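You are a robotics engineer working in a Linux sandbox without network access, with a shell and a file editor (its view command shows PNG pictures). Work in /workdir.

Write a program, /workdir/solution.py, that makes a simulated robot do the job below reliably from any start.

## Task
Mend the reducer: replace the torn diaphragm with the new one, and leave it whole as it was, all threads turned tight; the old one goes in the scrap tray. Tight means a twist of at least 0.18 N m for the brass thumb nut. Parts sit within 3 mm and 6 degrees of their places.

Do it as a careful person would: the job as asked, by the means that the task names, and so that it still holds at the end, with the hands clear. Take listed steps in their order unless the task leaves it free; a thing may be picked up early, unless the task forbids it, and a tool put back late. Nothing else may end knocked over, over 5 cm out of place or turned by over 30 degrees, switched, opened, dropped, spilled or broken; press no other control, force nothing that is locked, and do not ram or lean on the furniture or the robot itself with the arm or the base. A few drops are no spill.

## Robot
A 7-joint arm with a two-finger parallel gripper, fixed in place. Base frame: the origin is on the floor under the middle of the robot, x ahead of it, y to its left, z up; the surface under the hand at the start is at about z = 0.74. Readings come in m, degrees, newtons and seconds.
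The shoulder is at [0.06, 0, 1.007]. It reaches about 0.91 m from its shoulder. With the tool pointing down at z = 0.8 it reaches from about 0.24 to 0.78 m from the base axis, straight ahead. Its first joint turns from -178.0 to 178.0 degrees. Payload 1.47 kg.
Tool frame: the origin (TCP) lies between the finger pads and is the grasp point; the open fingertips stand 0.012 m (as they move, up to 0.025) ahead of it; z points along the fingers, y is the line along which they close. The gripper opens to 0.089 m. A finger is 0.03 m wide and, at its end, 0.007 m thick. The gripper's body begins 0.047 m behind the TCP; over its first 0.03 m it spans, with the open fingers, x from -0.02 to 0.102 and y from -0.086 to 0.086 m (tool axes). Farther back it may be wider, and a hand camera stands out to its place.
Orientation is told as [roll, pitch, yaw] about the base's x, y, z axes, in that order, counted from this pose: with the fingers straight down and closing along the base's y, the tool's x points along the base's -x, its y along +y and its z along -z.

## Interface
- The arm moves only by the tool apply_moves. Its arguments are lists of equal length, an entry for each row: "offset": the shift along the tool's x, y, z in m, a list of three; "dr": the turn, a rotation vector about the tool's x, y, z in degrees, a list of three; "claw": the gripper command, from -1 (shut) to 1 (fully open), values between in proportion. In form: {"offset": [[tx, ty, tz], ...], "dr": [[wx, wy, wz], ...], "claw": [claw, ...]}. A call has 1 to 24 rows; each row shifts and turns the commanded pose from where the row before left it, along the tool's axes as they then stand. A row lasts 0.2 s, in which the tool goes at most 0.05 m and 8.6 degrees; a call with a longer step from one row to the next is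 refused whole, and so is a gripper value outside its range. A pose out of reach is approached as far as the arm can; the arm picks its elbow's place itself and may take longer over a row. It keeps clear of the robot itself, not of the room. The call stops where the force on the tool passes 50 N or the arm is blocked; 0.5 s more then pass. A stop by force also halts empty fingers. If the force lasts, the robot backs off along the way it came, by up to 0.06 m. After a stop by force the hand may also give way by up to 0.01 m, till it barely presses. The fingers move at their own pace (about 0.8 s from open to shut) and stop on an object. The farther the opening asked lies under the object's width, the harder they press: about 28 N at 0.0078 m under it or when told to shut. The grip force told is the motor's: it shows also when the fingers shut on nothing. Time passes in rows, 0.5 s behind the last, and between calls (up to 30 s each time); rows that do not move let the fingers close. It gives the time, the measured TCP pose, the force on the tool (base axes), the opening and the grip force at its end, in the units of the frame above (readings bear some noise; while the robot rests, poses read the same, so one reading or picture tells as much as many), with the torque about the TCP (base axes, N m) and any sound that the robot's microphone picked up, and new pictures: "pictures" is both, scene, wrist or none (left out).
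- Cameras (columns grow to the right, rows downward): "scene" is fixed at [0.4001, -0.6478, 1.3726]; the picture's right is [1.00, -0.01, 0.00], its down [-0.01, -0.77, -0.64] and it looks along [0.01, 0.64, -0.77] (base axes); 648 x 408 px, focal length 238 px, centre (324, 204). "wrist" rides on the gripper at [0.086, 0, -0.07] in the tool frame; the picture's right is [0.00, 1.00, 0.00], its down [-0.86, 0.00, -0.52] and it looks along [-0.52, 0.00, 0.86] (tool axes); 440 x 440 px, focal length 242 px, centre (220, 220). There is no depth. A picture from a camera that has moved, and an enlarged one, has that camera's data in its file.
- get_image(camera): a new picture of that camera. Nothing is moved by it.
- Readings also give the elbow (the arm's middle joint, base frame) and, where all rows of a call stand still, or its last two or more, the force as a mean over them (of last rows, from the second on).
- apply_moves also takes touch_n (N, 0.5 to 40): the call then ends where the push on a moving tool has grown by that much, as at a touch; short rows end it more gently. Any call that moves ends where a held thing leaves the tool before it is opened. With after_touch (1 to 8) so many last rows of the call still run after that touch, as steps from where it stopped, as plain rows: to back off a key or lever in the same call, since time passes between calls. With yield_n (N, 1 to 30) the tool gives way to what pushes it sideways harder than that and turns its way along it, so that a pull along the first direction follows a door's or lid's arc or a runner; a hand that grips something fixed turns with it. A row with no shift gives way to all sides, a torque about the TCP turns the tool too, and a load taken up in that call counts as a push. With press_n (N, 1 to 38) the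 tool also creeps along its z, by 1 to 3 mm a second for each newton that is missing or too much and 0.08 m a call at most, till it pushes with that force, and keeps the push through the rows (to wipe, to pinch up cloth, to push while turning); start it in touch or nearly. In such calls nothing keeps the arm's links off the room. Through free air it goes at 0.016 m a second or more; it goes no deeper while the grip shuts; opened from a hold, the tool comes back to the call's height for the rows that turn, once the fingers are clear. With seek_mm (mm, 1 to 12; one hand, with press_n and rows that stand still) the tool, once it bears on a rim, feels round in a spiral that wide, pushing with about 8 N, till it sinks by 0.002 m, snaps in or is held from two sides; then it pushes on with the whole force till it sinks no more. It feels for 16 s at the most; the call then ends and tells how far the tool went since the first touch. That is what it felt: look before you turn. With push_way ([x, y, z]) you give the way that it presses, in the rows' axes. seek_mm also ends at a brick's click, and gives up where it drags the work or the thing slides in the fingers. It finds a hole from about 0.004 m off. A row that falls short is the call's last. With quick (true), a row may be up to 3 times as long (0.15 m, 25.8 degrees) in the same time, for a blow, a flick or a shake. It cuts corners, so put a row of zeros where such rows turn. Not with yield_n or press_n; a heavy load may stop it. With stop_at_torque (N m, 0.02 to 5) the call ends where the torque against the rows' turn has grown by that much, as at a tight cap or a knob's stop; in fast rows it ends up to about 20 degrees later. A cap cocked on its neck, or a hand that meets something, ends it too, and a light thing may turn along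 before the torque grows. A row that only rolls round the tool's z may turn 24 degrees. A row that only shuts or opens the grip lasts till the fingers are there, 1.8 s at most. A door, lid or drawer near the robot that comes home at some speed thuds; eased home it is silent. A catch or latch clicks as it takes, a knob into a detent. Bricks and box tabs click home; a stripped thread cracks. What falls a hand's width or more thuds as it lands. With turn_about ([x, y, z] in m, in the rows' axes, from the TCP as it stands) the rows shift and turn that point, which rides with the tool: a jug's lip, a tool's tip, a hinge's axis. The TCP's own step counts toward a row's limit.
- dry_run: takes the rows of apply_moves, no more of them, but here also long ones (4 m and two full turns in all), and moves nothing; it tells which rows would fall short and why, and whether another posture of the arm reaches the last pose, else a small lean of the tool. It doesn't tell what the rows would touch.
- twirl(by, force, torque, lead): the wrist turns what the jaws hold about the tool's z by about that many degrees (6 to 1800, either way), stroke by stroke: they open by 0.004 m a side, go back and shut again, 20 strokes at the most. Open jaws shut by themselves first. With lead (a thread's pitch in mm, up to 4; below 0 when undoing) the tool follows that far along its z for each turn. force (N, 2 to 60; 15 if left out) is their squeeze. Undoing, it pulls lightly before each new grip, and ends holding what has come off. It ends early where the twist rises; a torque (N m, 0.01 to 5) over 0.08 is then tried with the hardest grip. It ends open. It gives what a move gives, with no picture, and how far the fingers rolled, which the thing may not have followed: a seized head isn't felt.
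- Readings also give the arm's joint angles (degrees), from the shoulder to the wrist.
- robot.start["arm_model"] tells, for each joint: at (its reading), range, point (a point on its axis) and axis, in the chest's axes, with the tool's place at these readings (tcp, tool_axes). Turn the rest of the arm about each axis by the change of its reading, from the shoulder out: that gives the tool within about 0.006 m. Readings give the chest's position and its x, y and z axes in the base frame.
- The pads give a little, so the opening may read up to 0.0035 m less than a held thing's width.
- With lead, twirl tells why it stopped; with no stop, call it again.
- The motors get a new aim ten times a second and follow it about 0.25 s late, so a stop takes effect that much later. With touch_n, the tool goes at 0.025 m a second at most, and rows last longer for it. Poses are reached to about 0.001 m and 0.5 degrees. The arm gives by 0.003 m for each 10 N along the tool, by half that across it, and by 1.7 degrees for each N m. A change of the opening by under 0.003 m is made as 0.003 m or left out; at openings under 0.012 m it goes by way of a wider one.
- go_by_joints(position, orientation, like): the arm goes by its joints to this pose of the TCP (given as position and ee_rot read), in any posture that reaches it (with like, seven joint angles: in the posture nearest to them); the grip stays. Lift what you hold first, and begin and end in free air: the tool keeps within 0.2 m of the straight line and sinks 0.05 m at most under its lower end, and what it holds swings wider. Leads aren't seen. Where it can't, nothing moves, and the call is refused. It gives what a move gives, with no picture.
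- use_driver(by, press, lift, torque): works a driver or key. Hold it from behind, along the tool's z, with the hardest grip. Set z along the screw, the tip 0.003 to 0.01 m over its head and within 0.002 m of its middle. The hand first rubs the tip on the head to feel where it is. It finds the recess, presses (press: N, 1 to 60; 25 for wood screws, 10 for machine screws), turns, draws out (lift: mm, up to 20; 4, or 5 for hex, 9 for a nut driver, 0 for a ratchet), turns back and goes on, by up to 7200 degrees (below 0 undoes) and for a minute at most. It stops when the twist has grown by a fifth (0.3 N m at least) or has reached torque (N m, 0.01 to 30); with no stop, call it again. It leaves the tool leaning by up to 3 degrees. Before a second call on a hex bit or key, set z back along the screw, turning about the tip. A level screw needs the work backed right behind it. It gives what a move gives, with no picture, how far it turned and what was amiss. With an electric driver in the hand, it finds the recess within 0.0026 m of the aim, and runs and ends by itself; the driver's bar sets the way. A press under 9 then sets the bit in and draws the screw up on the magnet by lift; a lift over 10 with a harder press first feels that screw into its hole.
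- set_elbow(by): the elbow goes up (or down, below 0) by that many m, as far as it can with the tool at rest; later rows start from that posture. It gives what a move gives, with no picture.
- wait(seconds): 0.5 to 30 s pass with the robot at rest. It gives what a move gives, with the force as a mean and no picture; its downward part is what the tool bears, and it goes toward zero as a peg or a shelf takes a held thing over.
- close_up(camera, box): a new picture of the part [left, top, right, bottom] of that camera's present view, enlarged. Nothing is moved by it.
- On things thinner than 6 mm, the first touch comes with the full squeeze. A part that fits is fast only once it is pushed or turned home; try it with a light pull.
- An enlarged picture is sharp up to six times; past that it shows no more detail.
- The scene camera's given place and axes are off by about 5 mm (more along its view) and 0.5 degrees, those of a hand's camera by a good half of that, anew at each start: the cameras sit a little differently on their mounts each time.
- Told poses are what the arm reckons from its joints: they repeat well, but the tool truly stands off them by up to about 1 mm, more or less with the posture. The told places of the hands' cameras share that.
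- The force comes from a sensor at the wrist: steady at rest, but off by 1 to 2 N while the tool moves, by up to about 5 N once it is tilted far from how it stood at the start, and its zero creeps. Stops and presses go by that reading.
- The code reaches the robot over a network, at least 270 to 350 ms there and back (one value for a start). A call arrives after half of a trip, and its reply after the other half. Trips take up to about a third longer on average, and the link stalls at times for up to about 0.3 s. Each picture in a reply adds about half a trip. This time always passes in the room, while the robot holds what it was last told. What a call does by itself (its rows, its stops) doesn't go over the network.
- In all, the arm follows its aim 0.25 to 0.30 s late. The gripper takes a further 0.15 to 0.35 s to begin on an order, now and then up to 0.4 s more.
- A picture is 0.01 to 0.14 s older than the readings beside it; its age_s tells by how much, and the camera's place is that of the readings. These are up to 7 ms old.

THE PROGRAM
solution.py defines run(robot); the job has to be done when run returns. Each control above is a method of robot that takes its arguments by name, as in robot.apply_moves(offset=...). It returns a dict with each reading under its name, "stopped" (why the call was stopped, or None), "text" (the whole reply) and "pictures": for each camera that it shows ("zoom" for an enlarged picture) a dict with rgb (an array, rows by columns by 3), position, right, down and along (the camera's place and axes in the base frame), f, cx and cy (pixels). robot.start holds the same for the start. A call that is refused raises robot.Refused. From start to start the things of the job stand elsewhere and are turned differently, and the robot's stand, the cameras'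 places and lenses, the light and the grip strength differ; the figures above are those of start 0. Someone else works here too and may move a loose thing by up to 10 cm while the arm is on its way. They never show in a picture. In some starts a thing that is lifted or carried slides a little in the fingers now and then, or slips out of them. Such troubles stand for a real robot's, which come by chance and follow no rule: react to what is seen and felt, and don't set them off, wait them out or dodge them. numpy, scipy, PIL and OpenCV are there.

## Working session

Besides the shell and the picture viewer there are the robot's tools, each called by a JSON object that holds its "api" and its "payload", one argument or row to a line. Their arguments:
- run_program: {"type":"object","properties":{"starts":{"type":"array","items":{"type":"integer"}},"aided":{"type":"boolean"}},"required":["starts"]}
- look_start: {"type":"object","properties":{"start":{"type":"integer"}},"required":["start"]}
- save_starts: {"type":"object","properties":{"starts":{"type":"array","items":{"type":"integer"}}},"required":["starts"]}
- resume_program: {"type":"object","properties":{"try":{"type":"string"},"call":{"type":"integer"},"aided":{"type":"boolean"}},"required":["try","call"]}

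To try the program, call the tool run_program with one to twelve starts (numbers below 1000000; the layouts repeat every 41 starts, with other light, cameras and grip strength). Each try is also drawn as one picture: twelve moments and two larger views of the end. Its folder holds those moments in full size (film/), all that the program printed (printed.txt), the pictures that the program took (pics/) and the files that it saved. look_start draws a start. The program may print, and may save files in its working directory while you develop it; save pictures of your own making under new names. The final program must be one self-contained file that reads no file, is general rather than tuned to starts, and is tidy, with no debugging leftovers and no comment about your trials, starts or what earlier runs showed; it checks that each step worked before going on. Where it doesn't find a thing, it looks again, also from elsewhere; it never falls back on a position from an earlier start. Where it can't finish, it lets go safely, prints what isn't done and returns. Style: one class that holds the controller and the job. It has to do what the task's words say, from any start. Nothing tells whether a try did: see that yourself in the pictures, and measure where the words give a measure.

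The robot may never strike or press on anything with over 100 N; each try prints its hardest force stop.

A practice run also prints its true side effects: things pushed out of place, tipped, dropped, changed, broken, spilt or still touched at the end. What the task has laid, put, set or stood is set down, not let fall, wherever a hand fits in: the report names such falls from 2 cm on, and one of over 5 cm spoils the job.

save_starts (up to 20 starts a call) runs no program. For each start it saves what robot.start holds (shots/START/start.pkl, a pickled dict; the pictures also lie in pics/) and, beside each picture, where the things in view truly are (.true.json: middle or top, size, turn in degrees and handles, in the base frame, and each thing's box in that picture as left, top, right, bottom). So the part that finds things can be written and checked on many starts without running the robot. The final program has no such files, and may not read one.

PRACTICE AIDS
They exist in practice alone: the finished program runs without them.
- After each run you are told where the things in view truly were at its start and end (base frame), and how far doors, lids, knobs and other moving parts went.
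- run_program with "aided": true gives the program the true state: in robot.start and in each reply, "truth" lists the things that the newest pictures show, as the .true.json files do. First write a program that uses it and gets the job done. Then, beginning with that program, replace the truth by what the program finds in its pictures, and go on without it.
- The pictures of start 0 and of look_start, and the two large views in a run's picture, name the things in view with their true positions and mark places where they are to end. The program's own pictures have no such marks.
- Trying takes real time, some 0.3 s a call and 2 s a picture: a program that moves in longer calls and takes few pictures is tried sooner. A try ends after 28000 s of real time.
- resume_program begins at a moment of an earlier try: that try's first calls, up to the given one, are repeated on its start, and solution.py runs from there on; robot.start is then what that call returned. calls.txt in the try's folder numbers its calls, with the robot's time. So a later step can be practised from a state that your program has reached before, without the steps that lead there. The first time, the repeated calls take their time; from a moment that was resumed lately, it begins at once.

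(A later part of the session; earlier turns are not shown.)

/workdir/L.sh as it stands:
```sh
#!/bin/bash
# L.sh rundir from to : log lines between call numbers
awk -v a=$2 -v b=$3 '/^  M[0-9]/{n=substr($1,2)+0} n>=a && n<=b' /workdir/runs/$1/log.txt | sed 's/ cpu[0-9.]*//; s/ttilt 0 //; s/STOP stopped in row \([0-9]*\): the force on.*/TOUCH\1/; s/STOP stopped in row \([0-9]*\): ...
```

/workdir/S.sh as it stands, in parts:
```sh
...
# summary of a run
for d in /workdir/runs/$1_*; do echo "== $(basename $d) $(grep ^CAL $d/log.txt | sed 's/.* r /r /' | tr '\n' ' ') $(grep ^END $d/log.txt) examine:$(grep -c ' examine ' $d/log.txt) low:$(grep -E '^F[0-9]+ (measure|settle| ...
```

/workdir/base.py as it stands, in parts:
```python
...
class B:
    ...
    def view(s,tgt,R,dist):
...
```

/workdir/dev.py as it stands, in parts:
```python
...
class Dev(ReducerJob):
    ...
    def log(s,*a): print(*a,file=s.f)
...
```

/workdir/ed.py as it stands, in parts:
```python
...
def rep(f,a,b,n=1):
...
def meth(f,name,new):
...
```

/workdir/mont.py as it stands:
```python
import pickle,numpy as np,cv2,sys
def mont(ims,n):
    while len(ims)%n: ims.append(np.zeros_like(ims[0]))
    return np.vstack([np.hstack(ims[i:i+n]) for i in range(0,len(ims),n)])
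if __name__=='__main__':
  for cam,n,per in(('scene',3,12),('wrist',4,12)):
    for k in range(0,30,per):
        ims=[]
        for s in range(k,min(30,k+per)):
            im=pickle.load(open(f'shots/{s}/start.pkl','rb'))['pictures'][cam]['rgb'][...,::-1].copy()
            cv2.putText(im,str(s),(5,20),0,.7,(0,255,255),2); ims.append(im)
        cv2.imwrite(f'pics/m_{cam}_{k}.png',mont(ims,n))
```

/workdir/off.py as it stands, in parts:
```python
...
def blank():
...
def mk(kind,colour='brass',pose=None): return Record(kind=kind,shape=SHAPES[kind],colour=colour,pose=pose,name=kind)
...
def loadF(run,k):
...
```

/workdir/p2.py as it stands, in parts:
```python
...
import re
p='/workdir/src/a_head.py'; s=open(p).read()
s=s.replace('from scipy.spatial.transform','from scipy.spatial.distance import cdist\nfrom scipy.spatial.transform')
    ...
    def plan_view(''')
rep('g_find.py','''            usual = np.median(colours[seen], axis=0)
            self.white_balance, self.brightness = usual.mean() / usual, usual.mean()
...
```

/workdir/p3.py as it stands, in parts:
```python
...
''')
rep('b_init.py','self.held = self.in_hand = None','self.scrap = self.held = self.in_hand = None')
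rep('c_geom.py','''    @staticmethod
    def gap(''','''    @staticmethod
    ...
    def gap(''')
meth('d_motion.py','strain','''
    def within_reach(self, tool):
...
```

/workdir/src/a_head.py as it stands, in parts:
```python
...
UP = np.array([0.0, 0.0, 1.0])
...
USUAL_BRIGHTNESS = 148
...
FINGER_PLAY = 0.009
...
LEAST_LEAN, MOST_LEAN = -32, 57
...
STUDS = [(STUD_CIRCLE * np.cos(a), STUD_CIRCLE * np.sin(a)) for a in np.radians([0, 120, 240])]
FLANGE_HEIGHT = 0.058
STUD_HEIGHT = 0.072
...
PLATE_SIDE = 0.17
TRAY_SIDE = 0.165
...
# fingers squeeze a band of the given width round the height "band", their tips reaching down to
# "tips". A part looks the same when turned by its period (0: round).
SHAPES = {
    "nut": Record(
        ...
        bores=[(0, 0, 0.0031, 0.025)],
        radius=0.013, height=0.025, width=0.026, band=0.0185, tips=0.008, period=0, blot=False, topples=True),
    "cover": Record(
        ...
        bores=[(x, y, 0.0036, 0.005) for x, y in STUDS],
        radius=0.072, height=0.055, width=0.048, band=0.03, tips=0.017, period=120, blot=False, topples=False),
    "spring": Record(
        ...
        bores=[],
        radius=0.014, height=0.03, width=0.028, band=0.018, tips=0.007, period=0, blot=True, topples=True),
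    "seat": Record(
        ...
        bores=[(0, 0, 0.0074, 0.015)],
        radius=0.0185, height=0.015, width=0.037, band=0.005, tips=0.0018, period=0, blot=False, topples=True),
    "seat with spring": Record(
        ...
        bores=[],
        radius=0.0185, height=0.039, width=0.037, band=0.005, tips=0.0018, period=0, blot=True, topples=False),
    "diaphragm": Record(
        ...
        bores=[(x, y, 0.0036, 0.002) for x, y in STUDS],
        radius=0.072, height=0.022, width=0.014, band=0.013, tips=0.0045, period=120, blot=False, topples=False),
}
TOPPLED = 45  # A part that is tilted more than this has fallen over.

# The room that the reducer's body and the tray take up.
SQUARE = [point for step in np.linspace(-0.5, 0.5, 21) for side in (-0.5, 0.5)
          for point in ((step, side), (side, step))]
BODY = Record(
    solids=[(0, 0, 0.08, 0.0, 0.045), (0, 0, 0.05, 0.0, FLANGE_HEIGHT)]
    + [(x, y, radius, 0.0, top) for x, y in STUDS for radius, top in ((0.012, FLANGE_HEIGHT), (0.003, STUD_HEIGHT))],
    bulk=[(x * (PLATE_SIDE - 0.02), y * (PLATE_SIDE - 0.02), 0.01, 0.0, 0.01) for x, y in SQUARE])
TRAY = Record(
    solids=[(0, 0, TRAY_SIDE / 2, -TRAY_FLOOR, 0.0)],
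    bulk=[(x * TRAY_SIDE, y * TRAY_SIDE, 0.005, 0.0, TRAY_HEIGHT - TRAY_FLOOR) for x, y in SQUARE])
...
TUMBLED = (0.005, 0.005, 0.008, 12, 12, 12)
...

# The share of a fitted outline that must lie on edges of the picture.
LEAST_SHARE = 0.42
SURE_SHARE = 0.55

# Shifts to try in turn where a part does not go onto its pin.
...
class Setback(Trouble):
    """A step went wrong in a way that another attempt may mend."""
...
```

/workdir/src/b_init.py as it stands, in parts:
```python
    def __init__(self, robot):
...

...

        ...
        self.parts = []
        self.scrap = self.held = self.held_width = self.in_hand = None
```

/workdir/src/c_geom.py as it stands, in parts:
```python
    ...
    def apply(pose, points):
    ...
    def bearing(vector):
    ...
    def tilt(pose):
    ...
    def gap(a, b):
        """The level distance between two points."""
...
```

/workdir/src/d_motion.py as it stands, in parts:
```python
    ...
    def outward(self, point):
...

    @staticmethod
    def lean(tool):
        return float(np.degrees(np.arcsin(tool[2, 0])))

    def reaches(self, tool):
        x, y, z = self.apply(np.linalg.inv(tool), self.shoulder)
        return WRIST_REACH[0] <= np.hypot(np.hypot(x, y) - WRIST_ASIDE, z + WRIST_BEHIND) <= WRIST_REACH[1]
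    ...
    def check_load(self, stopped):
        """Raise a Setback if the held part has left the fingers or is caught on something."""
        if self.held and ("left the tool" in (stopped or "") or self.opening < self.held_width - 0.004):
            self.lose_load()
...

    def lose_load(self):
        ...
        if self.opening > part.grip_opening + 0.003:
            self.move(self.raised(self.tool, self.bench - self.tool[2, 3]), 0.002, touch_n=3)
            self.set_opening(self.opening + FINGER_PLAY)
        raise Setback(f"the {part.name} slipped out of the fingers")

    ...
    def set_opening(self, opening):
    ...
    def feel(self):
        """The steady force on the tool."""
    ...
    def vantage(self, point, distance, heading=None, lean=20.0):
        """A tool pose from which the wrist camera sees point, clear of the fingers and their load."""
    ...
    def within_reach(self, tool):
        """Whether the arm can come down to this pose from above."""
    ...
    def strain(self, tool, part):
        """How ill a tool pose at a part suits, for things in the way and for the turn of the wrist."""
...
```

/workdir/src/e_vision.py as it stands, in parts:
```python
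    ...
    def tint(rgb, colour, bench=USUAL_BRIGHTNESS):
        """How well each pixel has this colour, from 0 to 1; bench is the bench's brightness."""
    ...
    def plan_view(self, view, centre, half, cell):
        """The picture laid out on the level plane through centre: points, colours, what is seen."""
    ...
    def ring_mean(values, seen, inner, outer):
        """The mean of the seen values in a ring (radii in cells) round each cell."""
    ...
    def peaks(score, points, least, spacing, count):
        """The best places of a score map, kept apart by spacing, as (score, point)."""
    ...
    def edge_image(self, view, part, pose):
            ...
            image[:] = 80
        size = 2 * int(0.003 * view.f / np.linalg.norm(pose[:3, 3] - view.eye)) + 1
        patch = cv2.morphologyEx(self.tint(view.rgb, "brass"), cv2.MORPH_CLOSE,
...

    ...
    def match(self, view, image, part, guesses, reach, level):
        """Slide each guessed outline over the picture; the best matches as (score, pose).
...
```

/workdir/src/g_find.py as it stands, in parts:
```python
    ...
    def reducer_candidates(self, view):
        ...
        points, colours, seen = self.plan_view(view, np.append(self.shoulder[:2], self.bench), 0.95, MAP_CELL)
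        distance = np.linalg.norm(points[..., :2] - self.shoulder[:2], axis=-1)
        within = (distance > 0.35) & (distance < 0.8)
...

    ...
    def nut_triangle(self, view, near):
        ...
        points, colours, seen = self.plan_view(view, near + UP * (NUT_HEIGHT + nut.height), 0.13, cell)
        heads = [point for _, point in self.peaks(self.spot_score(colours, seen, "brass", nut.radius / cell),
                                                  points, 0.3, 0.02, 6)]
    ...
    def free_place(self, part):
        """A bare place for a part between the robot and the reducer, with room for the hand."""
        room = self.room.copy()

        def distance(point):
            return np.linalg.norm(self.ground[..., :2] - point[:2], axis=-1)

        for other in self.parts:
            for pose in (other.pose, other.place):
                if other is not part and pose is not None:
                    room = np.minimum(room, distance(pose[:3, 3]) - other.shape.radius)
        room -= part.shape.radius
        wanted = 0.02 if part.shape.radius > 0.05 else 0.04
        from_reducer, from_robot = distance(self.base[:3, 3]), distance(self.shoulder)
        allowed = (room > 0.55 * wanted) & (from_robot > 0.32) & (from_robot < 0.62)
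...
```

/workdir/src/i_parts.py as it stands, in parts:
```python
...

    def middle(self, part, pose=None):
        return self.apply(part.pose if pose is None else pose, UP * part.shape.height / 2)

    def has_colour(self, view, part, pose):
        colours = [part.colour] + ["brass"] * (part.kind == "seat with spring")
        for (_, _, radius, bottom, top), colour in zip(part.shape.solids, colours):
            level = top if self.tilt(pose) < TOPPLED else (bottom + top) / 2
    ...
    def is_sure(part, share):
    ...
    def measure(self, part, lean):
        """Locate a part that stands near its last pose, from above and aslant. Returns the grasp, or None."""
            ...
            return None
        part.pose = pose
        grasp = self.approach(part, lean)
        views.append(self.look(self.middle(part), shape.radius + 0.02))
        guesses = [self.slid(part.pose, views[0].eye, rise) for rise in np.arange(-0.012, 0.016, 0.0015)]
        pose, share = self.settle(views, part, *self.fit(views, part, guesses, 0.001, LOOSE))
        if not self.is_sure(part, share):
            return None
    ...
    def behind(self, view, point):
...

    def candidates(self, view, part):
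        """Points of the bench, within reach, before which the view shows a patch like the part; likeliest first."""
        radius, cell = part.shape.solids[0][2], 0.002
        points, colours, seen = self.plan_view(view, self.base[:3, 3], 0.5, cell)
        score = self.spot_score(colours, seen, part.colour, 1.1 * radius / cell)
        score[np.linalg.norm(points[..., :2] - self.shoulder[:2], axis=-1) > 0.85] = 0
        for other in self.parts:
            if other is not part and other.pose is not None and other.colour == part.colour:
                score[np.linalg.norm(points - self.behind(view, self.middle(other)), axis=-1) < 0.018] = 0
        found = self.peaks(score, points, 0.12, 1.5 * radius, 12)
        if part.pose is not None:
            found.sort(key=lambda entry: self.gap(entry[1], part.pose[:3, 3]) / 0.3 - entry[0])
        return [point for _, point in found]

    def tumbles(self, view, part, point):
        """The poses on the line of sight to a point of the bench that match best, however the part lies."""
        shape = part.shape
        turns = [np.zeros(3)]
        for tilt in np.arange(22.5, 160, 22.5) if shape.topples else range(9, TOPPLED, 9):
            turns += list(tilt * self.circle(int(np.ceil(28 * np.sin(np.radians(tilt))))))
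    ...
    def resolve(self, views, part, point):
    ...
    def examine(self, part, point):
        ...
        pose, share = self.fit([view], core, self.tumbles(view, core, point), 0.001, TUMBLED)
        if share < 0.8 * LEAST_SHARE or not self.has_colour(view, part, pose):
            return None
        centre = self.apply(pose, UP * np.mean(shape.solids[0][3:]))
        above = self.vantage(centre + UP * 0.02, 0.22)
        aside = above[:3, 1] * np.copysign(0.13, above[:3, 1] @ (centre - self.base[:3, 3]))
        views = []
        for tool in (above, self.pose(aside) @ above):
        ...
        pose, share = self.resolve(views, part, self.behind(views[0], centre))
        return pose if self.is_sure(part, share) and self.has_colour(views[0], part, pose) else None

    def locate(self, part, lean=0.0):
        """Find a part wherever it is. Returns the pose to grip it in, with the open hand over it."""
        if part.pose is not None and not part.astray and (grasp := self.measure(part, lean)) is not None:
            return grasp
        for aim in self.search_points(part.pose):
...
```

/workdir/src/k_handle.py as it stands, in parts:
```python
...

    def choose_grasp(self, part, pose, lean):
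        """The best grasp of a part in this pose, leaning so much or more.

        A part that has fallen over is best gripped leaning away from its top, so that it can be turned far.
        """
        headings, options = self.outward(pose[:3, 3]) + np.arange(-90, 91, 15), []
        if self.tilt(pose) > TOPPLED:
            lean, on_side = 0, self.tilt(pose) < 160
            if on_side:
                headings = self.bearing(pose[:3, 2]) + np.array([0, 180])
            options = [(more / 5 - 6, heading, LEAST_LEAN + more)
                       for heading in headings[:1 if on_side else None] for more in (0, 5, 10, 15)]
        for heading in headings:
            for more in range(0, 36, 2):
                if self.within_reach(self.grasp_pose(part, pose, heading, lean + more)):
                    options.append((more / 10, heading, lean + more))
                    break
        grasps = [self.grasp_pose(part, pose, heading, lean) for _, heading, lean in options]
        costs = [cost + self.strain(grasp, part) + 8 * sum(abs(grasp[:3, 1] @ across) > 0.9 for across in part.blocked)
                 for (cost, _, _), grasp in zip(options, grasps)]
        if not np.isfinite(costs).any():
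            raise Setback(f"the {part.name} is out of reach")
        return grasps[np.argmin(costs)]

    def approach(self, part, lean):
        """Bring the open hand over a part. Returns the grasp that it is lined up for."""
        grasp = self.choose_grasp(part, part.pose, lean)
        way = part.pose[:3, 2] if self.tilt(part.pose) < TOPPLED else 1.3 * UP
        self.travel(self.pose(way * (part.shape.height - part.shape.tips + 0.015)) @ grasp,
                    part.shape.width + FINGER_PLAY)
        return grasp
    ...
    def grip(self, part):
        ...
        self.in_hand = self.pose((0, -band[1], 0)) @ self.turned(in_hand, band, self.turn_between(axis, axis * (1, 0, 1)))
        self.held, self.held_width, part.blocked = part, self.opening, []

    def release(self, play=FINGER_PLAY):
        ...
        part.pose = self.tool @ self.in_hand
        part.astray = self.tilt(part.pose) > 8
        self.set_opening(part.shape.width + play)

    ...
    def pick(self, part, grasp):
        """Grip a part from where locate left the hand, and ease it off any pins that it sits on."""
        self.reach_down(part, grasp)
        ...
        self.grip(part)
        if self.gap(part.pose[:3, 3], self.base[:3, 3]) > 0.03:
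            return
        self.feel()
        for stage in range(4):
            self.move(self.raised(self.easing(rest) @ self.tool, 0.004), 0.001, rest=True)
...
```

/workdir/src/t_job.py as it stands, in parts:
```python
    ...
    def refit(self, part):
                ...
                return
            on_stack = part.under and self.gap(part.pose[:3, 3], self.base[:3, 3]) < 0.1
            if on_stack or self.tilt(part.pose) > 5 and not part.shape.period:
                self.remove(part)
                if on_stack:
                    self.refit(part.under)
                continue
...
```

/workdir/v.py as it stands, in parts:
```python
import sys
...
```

```bash
cd /workdir; ./L.sh 022_start18 158 164 150; echo ...; ./L.sh 022_start18 378 410 140 | grep -v travel; echo; grep -E "^F.*(examine|resolve|settle) seat" runs/022_start18/log.txt | grep -E "ERR \[-?[0-9]\.[0-9], -?[0-9]\.[0-9]," | sed 's/ cpu[0-9.]*//; s/ttilt 0 //; s/, /,/g; s/seat with spring/SS/; s/ z\[.*//' | head -40
```

```text
M158 t342 carry<set_down p[.5578,.264,.7973] r[.0,.1,-79.1] F[-.2,-.5,.1] Mz-.01 w.0000 g22 j[22,-16,-62] STOP stopped in row 12: the held thing left 
M159 t344 lose_load<check_load p[.5578,.264,.7973] r[.1,.1,-79.1] F[-.1,-.6,.2] Mz-.01 w.0000 g23 j[22,-16,-62]  
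SLIP left thumb nut at [-102.3,66.1,24.4] ERR [-2.1,-11.4,24.9] z[.74,.765] w .0
M161 t348 lose_load<lose_load p[.5578,.264,.7973] r[.1,.1,-79.1] F[-.1,-.4,.2] Mz-.01 w.0000 g23 j[22,-16,-62]  
SETBACK the left thumb nut slipped out of the fingers call 161
M162 t349 travel<choose_place p[.558,.2646,.8091] r[.2,.2,-79.1] F[.2,-.2,.6] Mz-.01 w.0000 g23 j[23,-16,-62] STOP stopped in row 1: the held thing le
SETBACK the arm was stopped on its way call 162
M163 t351 travel<choose_place p[.558,.2643,.8924] r[.2,.2,-79.1] F[.4,-.3,.5] Mz-.01 w.0887 g0 j[25,-11,-65]  
M164 t353 travel<choose_place p[.4718,.2766,.9473] r[.0,10.2,-146.3] F[-.6,-.5,.3] Mz.01 w.0887 g0 j[24,0,0]  
...
M378 t800 feel<carry p[.5168,.241,.7845] r[.0,.0,-150.2] F[.1,-.3,-.3] Mz.01 w.0441 g0 j[20,-14,7]  
M379 t801 carry<insert p[.5168,.241,.7846] r[.0,.0,-150.2] F[.1,-.4,-.2] Mz.01 w.0268 g28 j[20,-14,7]  
M380 t804 lose_load<check_load p[.5168,.241,.7846] r[.0,.0,-150.2] F[.2,-.2,-.3] Mz.01 w.0268 g28 j[20,-14,7]  
SLIP spring seat at [-143.7,41.7,17.6] ERR [-.4,-1.3,18.2] z[.74,.755] w .0268
M382 t807 lose_load<lose_load p[.5168,.241,.7846] r[.0,.0,-150.2] F[.1,-.2,-.2] Mz.00 w.0268 g28 j[20,-14,7]  
M383 t809 lose_load<lose_load p[.5171,.2413,.7846] r[.0,.0,-150.2] F[.1,-.5,-.1] Mz.00 w.0268 g28 j[20,-14,7] TOUCH3
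M384 t810 lose_load<lose_load p[.5171,.2412,.7846] r[.0,.0,-150.2] F[.1,-.5,-.2] Mz.00 w.0365 g0 j[20,-14,7]  
SETBACK the spring seat slipped out of the fingers call 384
F92 examine seat with spring sh .73 p[444.3,503.8,755.6] tilt 52.0 ERR [60.5,270.8,13.2] z[.74,.755]
NOCOLOUR spring seat
F93 examine seat sh .45 p[430.7,495.2,764.8] tilt 133.6 ERR [39.7,259.3,12.6] z[.74,.755]
F94 resolve seat sh .29 p[423.3,509.0,757.8] tilt 72.0 ERR [149.3,232.4,13.2] z[.74,.755]
F95 resolve seat sh .26 p[423.9,509.5,758.7] tilt 72.6 ERR [150.0,232.2,13.9] z[.74,.755]
F96 examine seat with spring sh .32 p[616.2,490.0,756.2] tilt 35.3 ERR [205.9,175.6,15.3] z[.74,.755]
F97 examine seat sh .49 p[597.6,511.3,745.5] tilt 132.7 ERR [195.9,194.2,-6.6] z[.74,.755]
F98 resolve seat sh .25 p[591.5,508.7,772.9] tilt 64.7 ERR [232.1,138.7,29.1] z[.74,.755]
F99 resolve seat sh .27 p[591.1,508.8,773.1] tilt 64.7 ERR [231.9,139.1,29.3] z[.74,.755]
F100 examine seat with spring sh .22 p[583.0,486.8,759.0] tilt 37.9 ERR [175.3,189.0,17.9] z[.74,.755]
F101 examine seat sh .52 p[584.4,495.2,766.4] tilt 131.7 ERR [176.3,186.4,14.4] z[.74,.755]
F102 resolve seat sh .23 p[581.4,499.4,755.9] tilt 111.3 ERR [227.0,150.1,6.2] z[.74,.755]
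F103 resolve seat sh .22 p[580.6,499.4,756.0] tilt 111.3 ERR [226.4,150.6,6.2] z[.74,.755]
F104 examine seat with spring sh .23 p[522.9,487.1,758.5] tilt 36.1 ERR [121.5,218.0,17.6] z[.74,.755]
F105 examine seat sh .53 p[514.7,493.8,766.3] tilt 134.2 ERR [113.4,218.8,14.0] z[.74,.755]

F60 settle SS sh 0.98 p[659.8,199.7,801.7] tilt 0.0 ERR [-0.6,-1.2,0.2]
F64 settle SS sh 0.98 p[400.1,273.8,740.4] tilt 0.0 ERR [-0.0,-0.2,0.9]
F91 settle SS sh 0.98 p[399.8,273.9,740.8] tilt 0.0 ERR [-0.2,0.0,1.3]
F156 examine SS sh 0.97 p[515.2,241.4,738.3] tilt 1.1 ERR [-2.0,-0.1,-1.2]
F157 resolve SS sh 0.90 p[517.2,241.9,740.6] tilt 1.0 ERR [0.0,-0.3,1.1]
F158 resolve SS sh 0.89 p[517.2,241.9,740.6] tilt 1.1 ERR [0.0,-0.3,1.1]
F159 settle SS sh 0.84 p[517.1,241.6,740.7] tilt 0.0 ERR [-0.1,-0.4,1.2]
```

```bash
cd /workdir && grep -E "^F.*(examine|resolve|settle) spring" runs/022_start21/log.txt | grep -E "ERR \[-?1?[0-9]\.[0-9], -?1?[0-9]\.[0-9]," | sed 's/ cpu[0-9.]*//; s/ttilt 0 //; s/, /,/g; s/ z\[.*//' | head -12; grep -E "^F(9[4-8]) " runs/022_start21/log.txt | cut -c1-130; echo; grep -E "^F4[0-4] " runs/022_start20/log.txt | cut -c1-130; grep -E "^F.* (resolve|settle) seat.* sh (0\.[5-9]|1)" runs/022_start18/log.txt | grep -vE "ERR \[-?[0-9]\.[0-9], -?[0-9]\.[0-9]," | cut -c1-80 | head; awk '/^  M[0-9]/{split($0,a,"F\\["); split(a[2],f,/[],]/); if (f[1]^2+f[2]^2+f[3]^2>16 && substr($1,2)+0>384) print}' runs/022_start18/log.txt | cut -c1-130 | head
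```

```text
F121 examine spring sh 0.68 p[480.2,-67.0,736.9] tilt 82.9 ERR [-7.8,-4.2,-15.3] ttilt 90
F122 resolve spring sh 0.42 p[502.3,-89.8,752.4] tilt 88.2 ERR [1.2,0.2,-1.1] ttilt 90
F123 resolve spring sh 0.52 p[490.3,-62.3,752.6] tilt 81.5 ERR [0.7,-0.0,0.8] ttilt 90
F136 examine spring sh 0.63 p[479.8,-66.1,739.9] tilt 87.1 ERR [-8.8,-3.7,-13.4] ttilt 90
F137 resolve spring sh 0.45 p[502.2,-89.8,752.3] tilt 87.5 ERR [1.1,0.1,-1.0] ttilt 90
F138 resolve spring sh 0.51 p[490.3,-62.4,753.0] tilt 81.6 ERR [0.6,-0.2,1.2] ttilt 90
F155 examine spring sh 0.72 p[490.4,-64.6,747.8] tilt 97.1 ERR [1.2,-2.3,-8.0] ttilt 90
F156 resolve spring sh 0.47 p[502.2,-89.8,752.5] tilt 87.7 ERR [1.2,0.1,-0.9] ttilt 90
F157 resolve spring sh 0.48 p[490.3,-62.4,753.1] tilt 82.1 ERR [0.7,-0.1,1.1] ttilt 90
F168 examine spring sh 0.44 p[500.8,-89.6,736.0] tilt 56.6 ERR [1.0,-2.0,-9.8] ttilt 90
F169 resolve spring sh 0.45 p[490.1,-62.2,753.2] tilt 92.1 ERR [1.1,0.3,-1.3] ttilt 90
F170 resolve spring sh 0.53 p[490.3,-62.2,752.4] tilt 82.1 ERR [0.7,0.1,0.5] ttilt 90
F94 resolve seat sh 0.95 p[654.1, -12.8, 812.9] tilt 44.7 ERR [0.1, 0.9, 0.2] ttilt 43 z[0.795, 0.841] cpu0.1
F95 measure seat sh 0.56 p[659.6, -0.7, 803.5] tilt 0.0 ERR [8.2, 17.5, -7.0] ttilt 43 z[0.795, 0.841] cpu0.1
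F96 measure seat sh 0.41 p[660.3, 0.7, 794.1] tilt 2.2 ERR [9.5, 18.6, -16.4] ttilt 43 z[0.795, 0.841] cpu0.1
F97 settle seat sh 0.37 p[660.5, 0.6, 794.0] tilt 0.0 ERR [9.5, 18.6, -16.5] ttilt 43 z[0.795, 0.841] cpu0.0
F98 examine seat sh 0.97 p[653.8, -12.7, 813.1] tilt 44.6 ERR [-0.1, 0.9, 0.5] ttilt 43 z[0.795, 0.841] cpu0.3

F40 resolve nut sh 0.56 p[655.3, 53.1, 776.3] tilt 165.8 ERR [0.0, -3.0, -1.9] ttilt 162 z[0.749, 0.783] cpu0.5
F41 resolve nut sh 0.83 p[655.3, 54.3, 778.7] tilt 163.7 ERR [0.3, -1.4, 0.7] ttilt 162 z[0.749, 0.783] cpu0.1
F42 measure nut sh 0.62 p[657.0, 54.9, 778.4] tilt 0.0 ERR [2.6, -4.4, 24.9] ttilt 162 z[0.749, 0.783] cpu0.1
F43 measure nut sh 0.33 p[656.8, 56.4, 765.9] tilt 2.9 ERR [3.8, -1.7, 12.4] ttilt 162 z[0.749, 0.783] cpu0.2
F44 settle nut sh 0.36 p[657.3, 56.1, 766.1] tilt 0.0 ERR [4.2, -1.2, 12.6] ttilt 162 z[0.749, 0.783] cpu0.1
F244 resolve seat sh 0.65 p[707.2, -2.9, 738.2] tilt 2.7 ERR [188.1, -247.9, -1.
F245 resolve seat sh 0.56 p[707.1, -2.3, 737.7] tilt 5.1 ERR [187.8, -247.6, -1.
F248 settle seat sh 0.55 p[708.3, -3.5, 739.2] tilt 0.0 ERR [193.0, -245.1, -0.3
F299 resolve seat sh 0.70 p[707.7, -3.5, 739.9] tilt 2.7 ERR [187.9, -249.0, 0.4
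F300 resolve seat sh 0.69 p[707.7, -3.5, 739.8] tilt 2.3 ERR [187.8, -249.0, 0.3
F301 settle seat sh 0.57 p[707.7, -3.8, 740.1] tilt 0.0 ERR [187.8, -249.0, 0.6]
F354 resolve seat sh 0.67 p[707.7, -3.1, 738.5] tilt 3.0 ERR [188.4, -248.2, -1.
F355 resolve seat sh 0.53 p[707.7, -2.5, 738.0] tilt 5.3 ERR [188.2, -247.9, -1.
F385 resolve seat sh 0.62 p[659.3, 198.9, 793.1] tilt 2.5 ERR [121.5, -86.5, 53.
F405 resolve seat sh 0.54 p[194.1, 73.3, 775.1] tilt 89.8 ERR [-366.7, 16.6, 28.
```

```bash
cd /workdir && ls runs/022_start18/pics | head -3; ls runs/022_start18/pics | wc -l; sed -n '385,392p' runs/022_start18/calls.txt | cut -c1-160; python3 v.py 0.7 4 022_start21 123 022_start20 41 022_start18 245 405; ./L.sh 022_start18 384 1060 100 | grep -E "^M" | sed 's/.*p\[//; s/\].*//' | awk -F, '{r=sqrt(($1-.66)^2+($2-.2)^2); if(r>.45) print}' | head -20
```

```text
000_scene.json
000_scene.png
000_wrist.json
820
385 812.5 s apply_moves
386 814.4 s apply_moves
387 814.8 s get_image
388 815.7 s close_up
389 816.8 s close_up
390 820.8 s apply_moves
391 821.1 s close_up
392 822.9 s apply_moves
.301,.5347,.9067
.4688,-.2076,.9039
.4265,-.2271,.8967
.3573,.5491,.8949
.3249,.5354,.9066
.2764,.5297,.9055
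.2611,.5261,.906
.2346,.5203,.905
.2555,.5357,.9061
.4746,-.2261,.8961
.4141,-.2216,.895
.4387,-.2126,.9096
.3708,.5513,.8966
.3309,.5375,.9071
.2784,.537,.8958
.263,.5255,.9055
.2194,.5182,.9054
.7477,-.2879,.9051
.4797,-.3455,.8957
.7753,-.2965,.9053
```

View /workdir/pics/a.png

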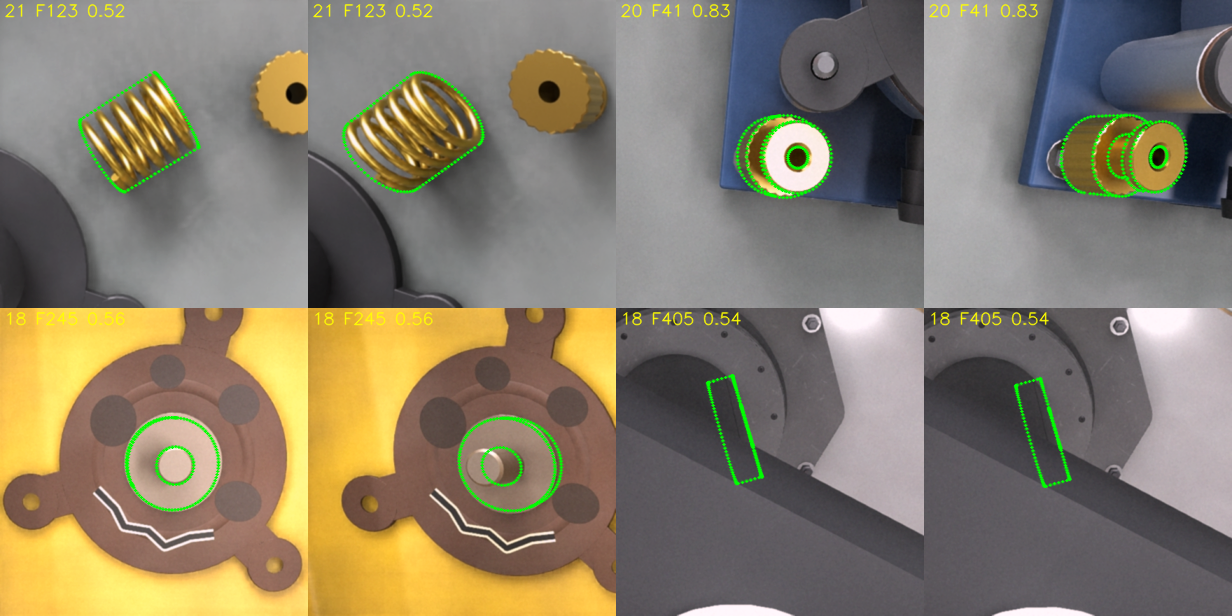

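```bash
cd /workdir && ./L.sh 022_start19 320 332 110 | grep -E "^M" | sed 's/ p\[.*F\[/ F[/'; cat > t9.py <<'EOF'
from off import *
import re,sys,time
J=blank(); run='022_start21'; done=[]
for l in open(f'runs/{run}/log.txt'):
    m=re.match(r'F(\d+) resolve spring',l)
    if not m: continue
    k=int(m.group(1)); d=loadF(run,k)
    if d.slack!=TUMBLED or k>450: continue
    true=J.gap(d.pose[:3,3],(.495,-.076))<.025
    if sum(J.gap(d.pose[:3,3],q)<.02 for q in done)>(2 if true else 0): continue
    done.append(d.pose[:3,3]); p=mk('spring','brass',d.pose); J.base=d.base; J.bench=d.base[2,3]; out=[]
    for r in (.003,.006):
        globals()['CL']=r; import off; off.CL=r
        pose,sh=J.resolve(d.views,p,J.behind(d.views[0],J.apply(d.pose,UP*.015)))
        out.append('%.2f t%.0f c%d'%(sh,J.tilt(pose),J.has_colour(d.views[0],p,pose)) if sh else '-')
    print(k,true,np.round((d.pose[:3,3]-d.base[:3,3])*1000),out)
EOF
cp src/e_vision.py /tmp/e.py; sed -i 's/size = 2 \* int(0.003 \* view.f/size = 2 * int(CL * view.f/' src/e_vision.py; python3 t9.py; cp /tmp/e.py src/e_vision.py
```

```text
M320 t701 travel<approach F[-.1,.1,.3] Mz-.02 w.0227 g0 j[4,-2,1]  
M322 t705 reach_down<pick F[.0,.2,.4] Mz-.02 w.0227 g0 j[4,-3,1]  
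M323 t707 grip<pick F[2.5,-1.7,.4] Mz-.11 w.0136 g28 j[4,-3,1]  
M324 t708 feel<pick F[2.6,-1.5,.3] Mz-.01 w.0136 g28 j[4,-3,1]  
M325 t711 pick<take F[1.7,-.3,-3.2] Mz-.13 w.0136 g28 j[4,-3,1]  
M326 t714 pick<take F[-1.1,-.7,-3.8] Mz-.13 w.0136 g28 j[4,-3,1]  
M327 t716 pick<take F[-3.0,-1.1,-2.0] Mz-.03 w.0136 g28 j[4,-3,1]  
M328 t718 pick<take F[.1,.0,-.2] Mz-.03 w.0095 g28 j[4,-3,1]  
M329 t721 lose_load<check_load F[.1,.1,-.3] Mz-.03 w.0095 g28 j[4,-3,1]  
M331 t725 lose_load<lose_load F[.0,.1,-.3] Mz-.02 w.0095 g28 j[4,-3,1]  
M332 t726 lose_load<lose_load F[-.2,-.1,1.1] Mz-.04 w.0095 g28 j[4,-3,1] T
119 False [  41. -126.   31.] ['0.32 t85 c1', '0.30 t71 c1']
122 True [-158.  -90.   12.] ['0.51 t82 c1', '0.54 t81 c1']
125 False [  22. -149.   33.] ['0.30 t38 c1', '0.30 t38 c1']
128 False [ 43. -94. 108.] ['0.20 t19 c0', '0.19 t19 c0']
131 False [   5. -168.   -3.] ['-', '0.15 t43 c1']
134 False [  15. -206.    2.] ['-', '0.25 t90 c1']
137 True [-158.  -90.   12.] ['0.50 t82 c1', '0.56 t82 c1']
156 True [-158.  -90.   12.] ['0.48 t82 c1', '0.54 t82 c1']
160 False [-116.  164.    9.] ['0.23 t22 c1', '0.24 t20 c1']
163 False [-162. -125.    8.] ['0.26 t21 c1', '0.28 t19 c1']
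166 False [-172.  111.    8.] ['0.28 t25 c1', '0.24 t24 c1']
169 True [-170.  -63.   13.] ['0.53 t82 c1', '0.56 t82 c1']
172 False [ 31. -36.  30.] ['0.22 t86 c0', '0.20 t89 c0']
184 False [  9. -67.  38.] ['0.23 t57 c1', '0.22 t81 c1']
187 True [-170.  -63.   13.] ['0.50 t80 c1', '0.58 t85 c1']
199 False [ 172. -136.   30.] ['0.38 t89 c1', '0.38 t89 c1']
215 False [  -3. -119.   29.] ['-', '0.29 t87 c0']
221 False [ -19. -132.   10.] ['0.25 t90 c0', '0.28 t89 c0']
224 True [-170.  -63.   13.] ['0.52 t80 c1', '0.55 t80 c1']
241 False [  16. -185.    8.] ['-', '-']
244 False [  15. -231.   22.] ['-', '0.25 t90 c1']
250 False [ 21. -98. -27.] ['0.20 t21 c0', '0.19 t21 c0']
322 False [  60. -115.   97.] ['-', '0.17 t88 c1']
347 False [ 60. -83.  43.] ['0.11 t87 c0', '0.10 t87 c0']
362 False [  77. -100.   29.] ['0.10 t87 c0', '0.10 t87 c0']
398 False [ 30. -70.  32.] ['0.24 t86 c1', '0.24 t86 c1']
413 False [ 156. -153.   30.] ['0.33 t68 c1', '0.34 t68 c1']
443 False [ -21. -164.   13.] ['0.14 t83 c0', '0.11 t47 c0']
```

```bash
cd /workdir && cat > e9.py <<'EOF'
from ed import *
rep('d_motion.py','self.opening < self.held_width - 0.004','self.opening < self.held.shape.width - 0.006')
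rep('k_handle.py','self.held, self.held_width, part.blocked = part, self.opening, []','self.held, part.blocked = part, []')
rep('b_init.py',' = self.held_width','')
rep('d_motion.py','''touch_n=3)
            self.set_opening(self.opening + FINGER_PLAY)''','''touch_n=3)
        self.set_opening(self.opening + FINGER_PLAY)''')
p='/workdir/src/a_head.py'; s=open(p).read()
for old,sure in (('tips=0.008, period=0, blot=False, topples=True',.62),('tips=0.017, period=120, blot=False, topples=False',.45),('tips=0.007, period=0, blot=True, topples=True',.4),
   ('tips=0.0018, period=0, blot=False, topples=True',.7),('tips=0.0018, period=0, blot=True, topples=False',.6),('tips=0.0045, period=120, blot=False, topples=False',.42)):
    assert old in s; a,b=old.split(', period'); s=s.replace(old,a+',\n        period'+b+', sure=%s'%sure)
s=s.replace('''A part looks the same when turned by its period (0: round).
''','''A part looks the same when turned by its period (0: round). It counts as found when the
# share "sure" of its outline lies on edges in two pictures.
''')
s=s.replace('''# The share of a fitted outline that must lie on edges of the picture.
LEAST_SHARE = 0.42
SURE_SHARE = 0.55
''','''# The share of a fitted outline that must lie on edges for a single picture to be trusted.
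LEAST_SHARE = 0.38
''')
a=s.index('BODY = '); b=s.index('TRAY = Record')
s=s[:a]+'''BODY = Record(
    solids=[(0, 0, PLATE_SIDE / 2, 0.0, 0.01), (0, 0, 0.048, 0.0, FLANGE_HEIGHT)]
    + [(x, y, radius, 0.0, top) for x, y in STUDS for radius, top in ((0.012, FLANGE_HEIGHT), (0.003, STUD_HEIGHT))]
    + [(-out * x, -out * y, 0.016, 0.0, 0.045) for x, y in STUDS for out in (0.9, 1.2)],
    bulk=[(x * (PLATE_SIDE - 0.03), y * (PLATE_SIDE - 0.03), 0.015, 0.0, 0.01) for x, y in SQUARE])
'''+s[b:]
s=s.replace("# The room that the reducer's body and the tray take up.","# The room that the reducer's body (plate, flange, posts, studs, fittings) and the tray take up.")
open(p,'w').write(s)
meth('i_parts.py','is_sure','')
rep('i_parts.py','if not self.is_sure(part, share):','if share < shape.sure:')
rep('i_parts.py','self.is_sure(part, share) and','share > shape.sure and')
rep('i_parts.py','0.8 * LEAST_SHARE','0.9 * LEAST_SHARE')
rep('i_parts.py','''    def has_colour(self, view, part, pose):
        colours = [part.colour] + ["brass"] * (part.kind == "seat with spring")
        for (_, _, radius, bottom, top), colour in zip(part.shape.solids, colours):''','''    @staticmethod
    def colours(part):
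        return [part.colour] + ["brass"] * (part.kind == "seat with spring")

    def has_colour(self, view, part, pose):
        for (_, _, radius, bottom, top), colour in zip(part.shape.solids, self.colours(part)):''')
meth('e_vision.py','spot_score','''
    def spot_score(self, plan, seen, colours, radius):
        """How much each cell looks like the middle of a lone patch of these colours and this radius (in cells)."""
        bench = np.median(plan[seen]) if seen.any() else USUAL_BRIGHTNESS
        patch = np.max([self.tint(plan, colour, bench) for colour in colours], axis=0)
        return self.ring_mean(patch, seen, 0.4 * radius, radius) - self.ring_mean(patch, seen, 1.6 * radius, 2 * radius)
''')
rep('g_find.py','seen, "brass", nut.radius','seen, ["brass"], nut.radius')
meth('i_parts.py','candidates','''
    def candidates(self, view, part):
        """Points of the bench, within reach, before which the view shows a patch like the part; likeliest first."""
        radius, cell = part.shape.solids[0][2], 0.002
        points, plan, seen = self.plan_view(view, self.base[:3, 3], 0.5, cell)
        score = self.spot_score(plan, seen, self.colours(part), 1.1 * radius / cell)
        from_robot = self.gaps(points, self.shoulder)
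        score *= (from_robot > 0.24) & (from_robot < 0.85) & (self.gaps(points, self.base[:3, 3]) < 0.46)
        if "brass" in self.colours(part) and self.tray is not None:
            over_tray = self.apply(np.linalg.inv(self.tray), points + (view.eye - points) * 0.06)
            score *= abs(over_tray[..., :2]).max(axis=-1) > TRAY_SIDE / 2
        for other in self.parts:
            if other is not part and other.pose is not None and not other.astray and not self.on_stack(other):
                score *= self.gaps(points, self.behind(view, self.middle(other))) > 0.018
        found = self.peaks(score, points, 0.12, 1.5 * radius, 12)
        if part.pose is not None:
            found.sort(key=lambda entry: self.gap(entry[1], part.pose[:3, 3]) / 0.3 - entry[0])
        return [point for _, point in found]
''')
rep('i_parts.py','''    def middle(''','''    def on_stack(self, part):
        return self.gap(part.pose[:3, 3], self.base[:3, 3]) < 0.03

    def middle(''')
rep('c_geom.py','''    @staticmethod
    def circle(''','''    @staticmethod
    def gaps(points, point):
        return np.linalg.norm(points[..., :2] - point[:2], axis=-1)

    @staticmethod
    def circle(''')
rep('g_find.py','''        room = self.room.copy()

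        def distance(point):
            return np.linalg.norm(self.ground[..., :2] - point[:2], axis=-1)

''','''        room = self.room.copy()
''')
rep('g_find.py','distance(pose[:3, 3])','self.gaps(self.ground, pose[:3, 3])')
rep('g_find.py','distance(self.base[:3, 3]), distance(self.shoulder)','self.gaps(self.ground, self.base[:3, 3]), self.gaps(self.ground, self.shoulder)')
rep('g_find.py','distance = np.linalg.norm(points[..., :2] - self.shoulder[:2], axis=-1)','distance = self.gaps(points, self.shoulder)')
rep('i_parts.py','''        above = self.vantage(centre + UP * 0.02, 0.22)
        aside = above[:3, 1] * np.copysign(0.13, above[:3, 1] @ (centre - self.base[:3, 3]))
''','''        away = self.gap(centre, self.base[:3, 3])
        above = self.vantage(centre + UP * 0.02, 0.22 if away < 0.3 else 0.36)  # Tall things may stand far out.
        side = above[:3, 1] @ (centre - self.base[:3, 3]) * (1 if away < 0.15 else -1)
        aside = above[:3, 1] * np.copysign(0.13, side)
''')
rep('i_parts.py','''        if part.pose is not None and not part.astray and (grasp := self.measure(part, lean)) is not None:
''','''        stands = part.pose is not None and not part.astray and self.tilt(part.pose) < 8
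        if stands and (grasp := self.measure(part, lean)) is not None:
''')
rep('k_handle.py','''        part.astray = self.tilt(part.pose) > 8
''','')
meth('k_handle.py','choose_grasp','''
    def choose_grasp(self, part, pose, lean):
        """The best grasp of a part in this pose, leaning so much or more.

        A part that has fallen over is best gripped leaning away from its top, so that it can be turned
        far. Where things are in the way, the fingers may take it near the edge of their pads.
        """
        headings, options = self.outward(pose[:3, 3]) + np.arange(-90, 91, 15), []
        if self.tilt(pose) > TOPPLED:
            lean, on_side = 0, self.tilt(pose) < 180 - TOPPLED
            if on_side:
                headings = self.bearing(pose[:3, 2]) + np.array([0, 180])
            options = [(more / 5 - 6, heading, LEAST_LEAN + more)
                       for heading in headings[:1 if on_side else None] for more in (0, 5, 10, 15)]
        for heading in headings:
            for more in range(0, 36, 2):
                if self.within_reach(self.grasp_pose(part, pose, heading, lean + more)):
                    options.append((more / 10, heading, lean + more))
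                    break
        best, lowest = None, np.inf
        for (cost, heading, lean), offset in product(options, (0, -0.01, 0.01)):
            grasp = self.grasp_pose(part, pose, heading, lean)
            grasp[:3, 3] += offset * np.cross(UP, grasp[:3, 1])
            cost += 300 * abs(offset) + 12 * sum(abs(grasp[:3, 1] @ across) > 0.9 for across in part.blocked)
            if cost < lowest and (cost := cost + self.strain(grasp, part)) < lowest:
                best, lowest = grasp, cost
        if best is None:
            raise Setback(f"the {part.name} is out of reach")
        return best
''')
rep('i_parts.py','''        part.pose = pose
        return self.grasp_pose(part, pose, self.heading(grasp), self.lean(grasp))
''','''        part.pose = pose
        better = self.choose_grasp(part, pose, lean)
        return better if better[:3, 1] @ grasp[:3, 1] > 0.99 else self.approach(part, lean)
''')
rep('k_handle.py','''        if self.gap(part.pose[:3, 3], self.base[:3, 3]) > 0.03:
            return
        self.feel()
''','''        if self.gap(part.pose[:3, 3], self.base[:3, 3]) > 0.1:
            return
        self.feel()
''')
rep('k_handle.py','and ease it off any pins that it sits on.','and ease it clear of the reducer.')
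rep('t_job.py','''            on_stack = part.under and self.gap(part.pose[:3, 3], self.base[:3, 3]) < 0.1
            if on_stack or self.tilt(part.pose) > 5 and not part.shape.period:
                self.remove(part)
                if on_stack:
''','''            askew = part.under and self.gap(part.pose[:3, 3], self.base[:3, 3]) < 0.1
            if askew or self.tilt(part.pose) > 5 and not part.shape.period:
                self.remove(part)
                if askew:
''')
EOF
python3 e9.py; ./mk.sh pd.py; sed -i 's/grep -E "^(SETBACK|SLIP|NOCOL|DROP)" $d\/log.txt/grep -E "^(SETBACK|SLIP|DROP|Trace)" $d\/log.txt | grep -v "slipped out"/; s/ examine:/ nocol:$(grep -c NOCOL $d\/log.txt) examine:/' S.sh; cat S.sh | tail -1 | cut -c1-400; grep -n "def reach_down" -A10 src/k_handle.py | head -3
```

```text
1621 solution.py
for d in /workdir/runs/$1_*; do echo "== $(basename $d) $(grep ^CAL $d/log.txt | sed 's/.* r /r /' | tr '\n' ' ') $(grep ^END $d/log.txt) nocol:$(grep -c NOCOL $d/log.txt) examine:$(grep -c ' examine ' $d/log.txt) low:$(grep -E '^F[0-9]+ (measure|settle|check_grip) (nut|cover|seat|spring)' $d/log.txt | grep -E 'sh 0\.[0-5]' | cut -d' ' -f1 | tr '\n' ' ')"; grep -E "^(SETBACK|SLIP|DROP|Trace)" $d/l
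89:    def reach_down(self, part, grasp):
90-        """Lower the open fingers round a part, giving up if they meet anything short of its band."""
91-        if not self.move(grasp, 0.004, touch_n=4):
```

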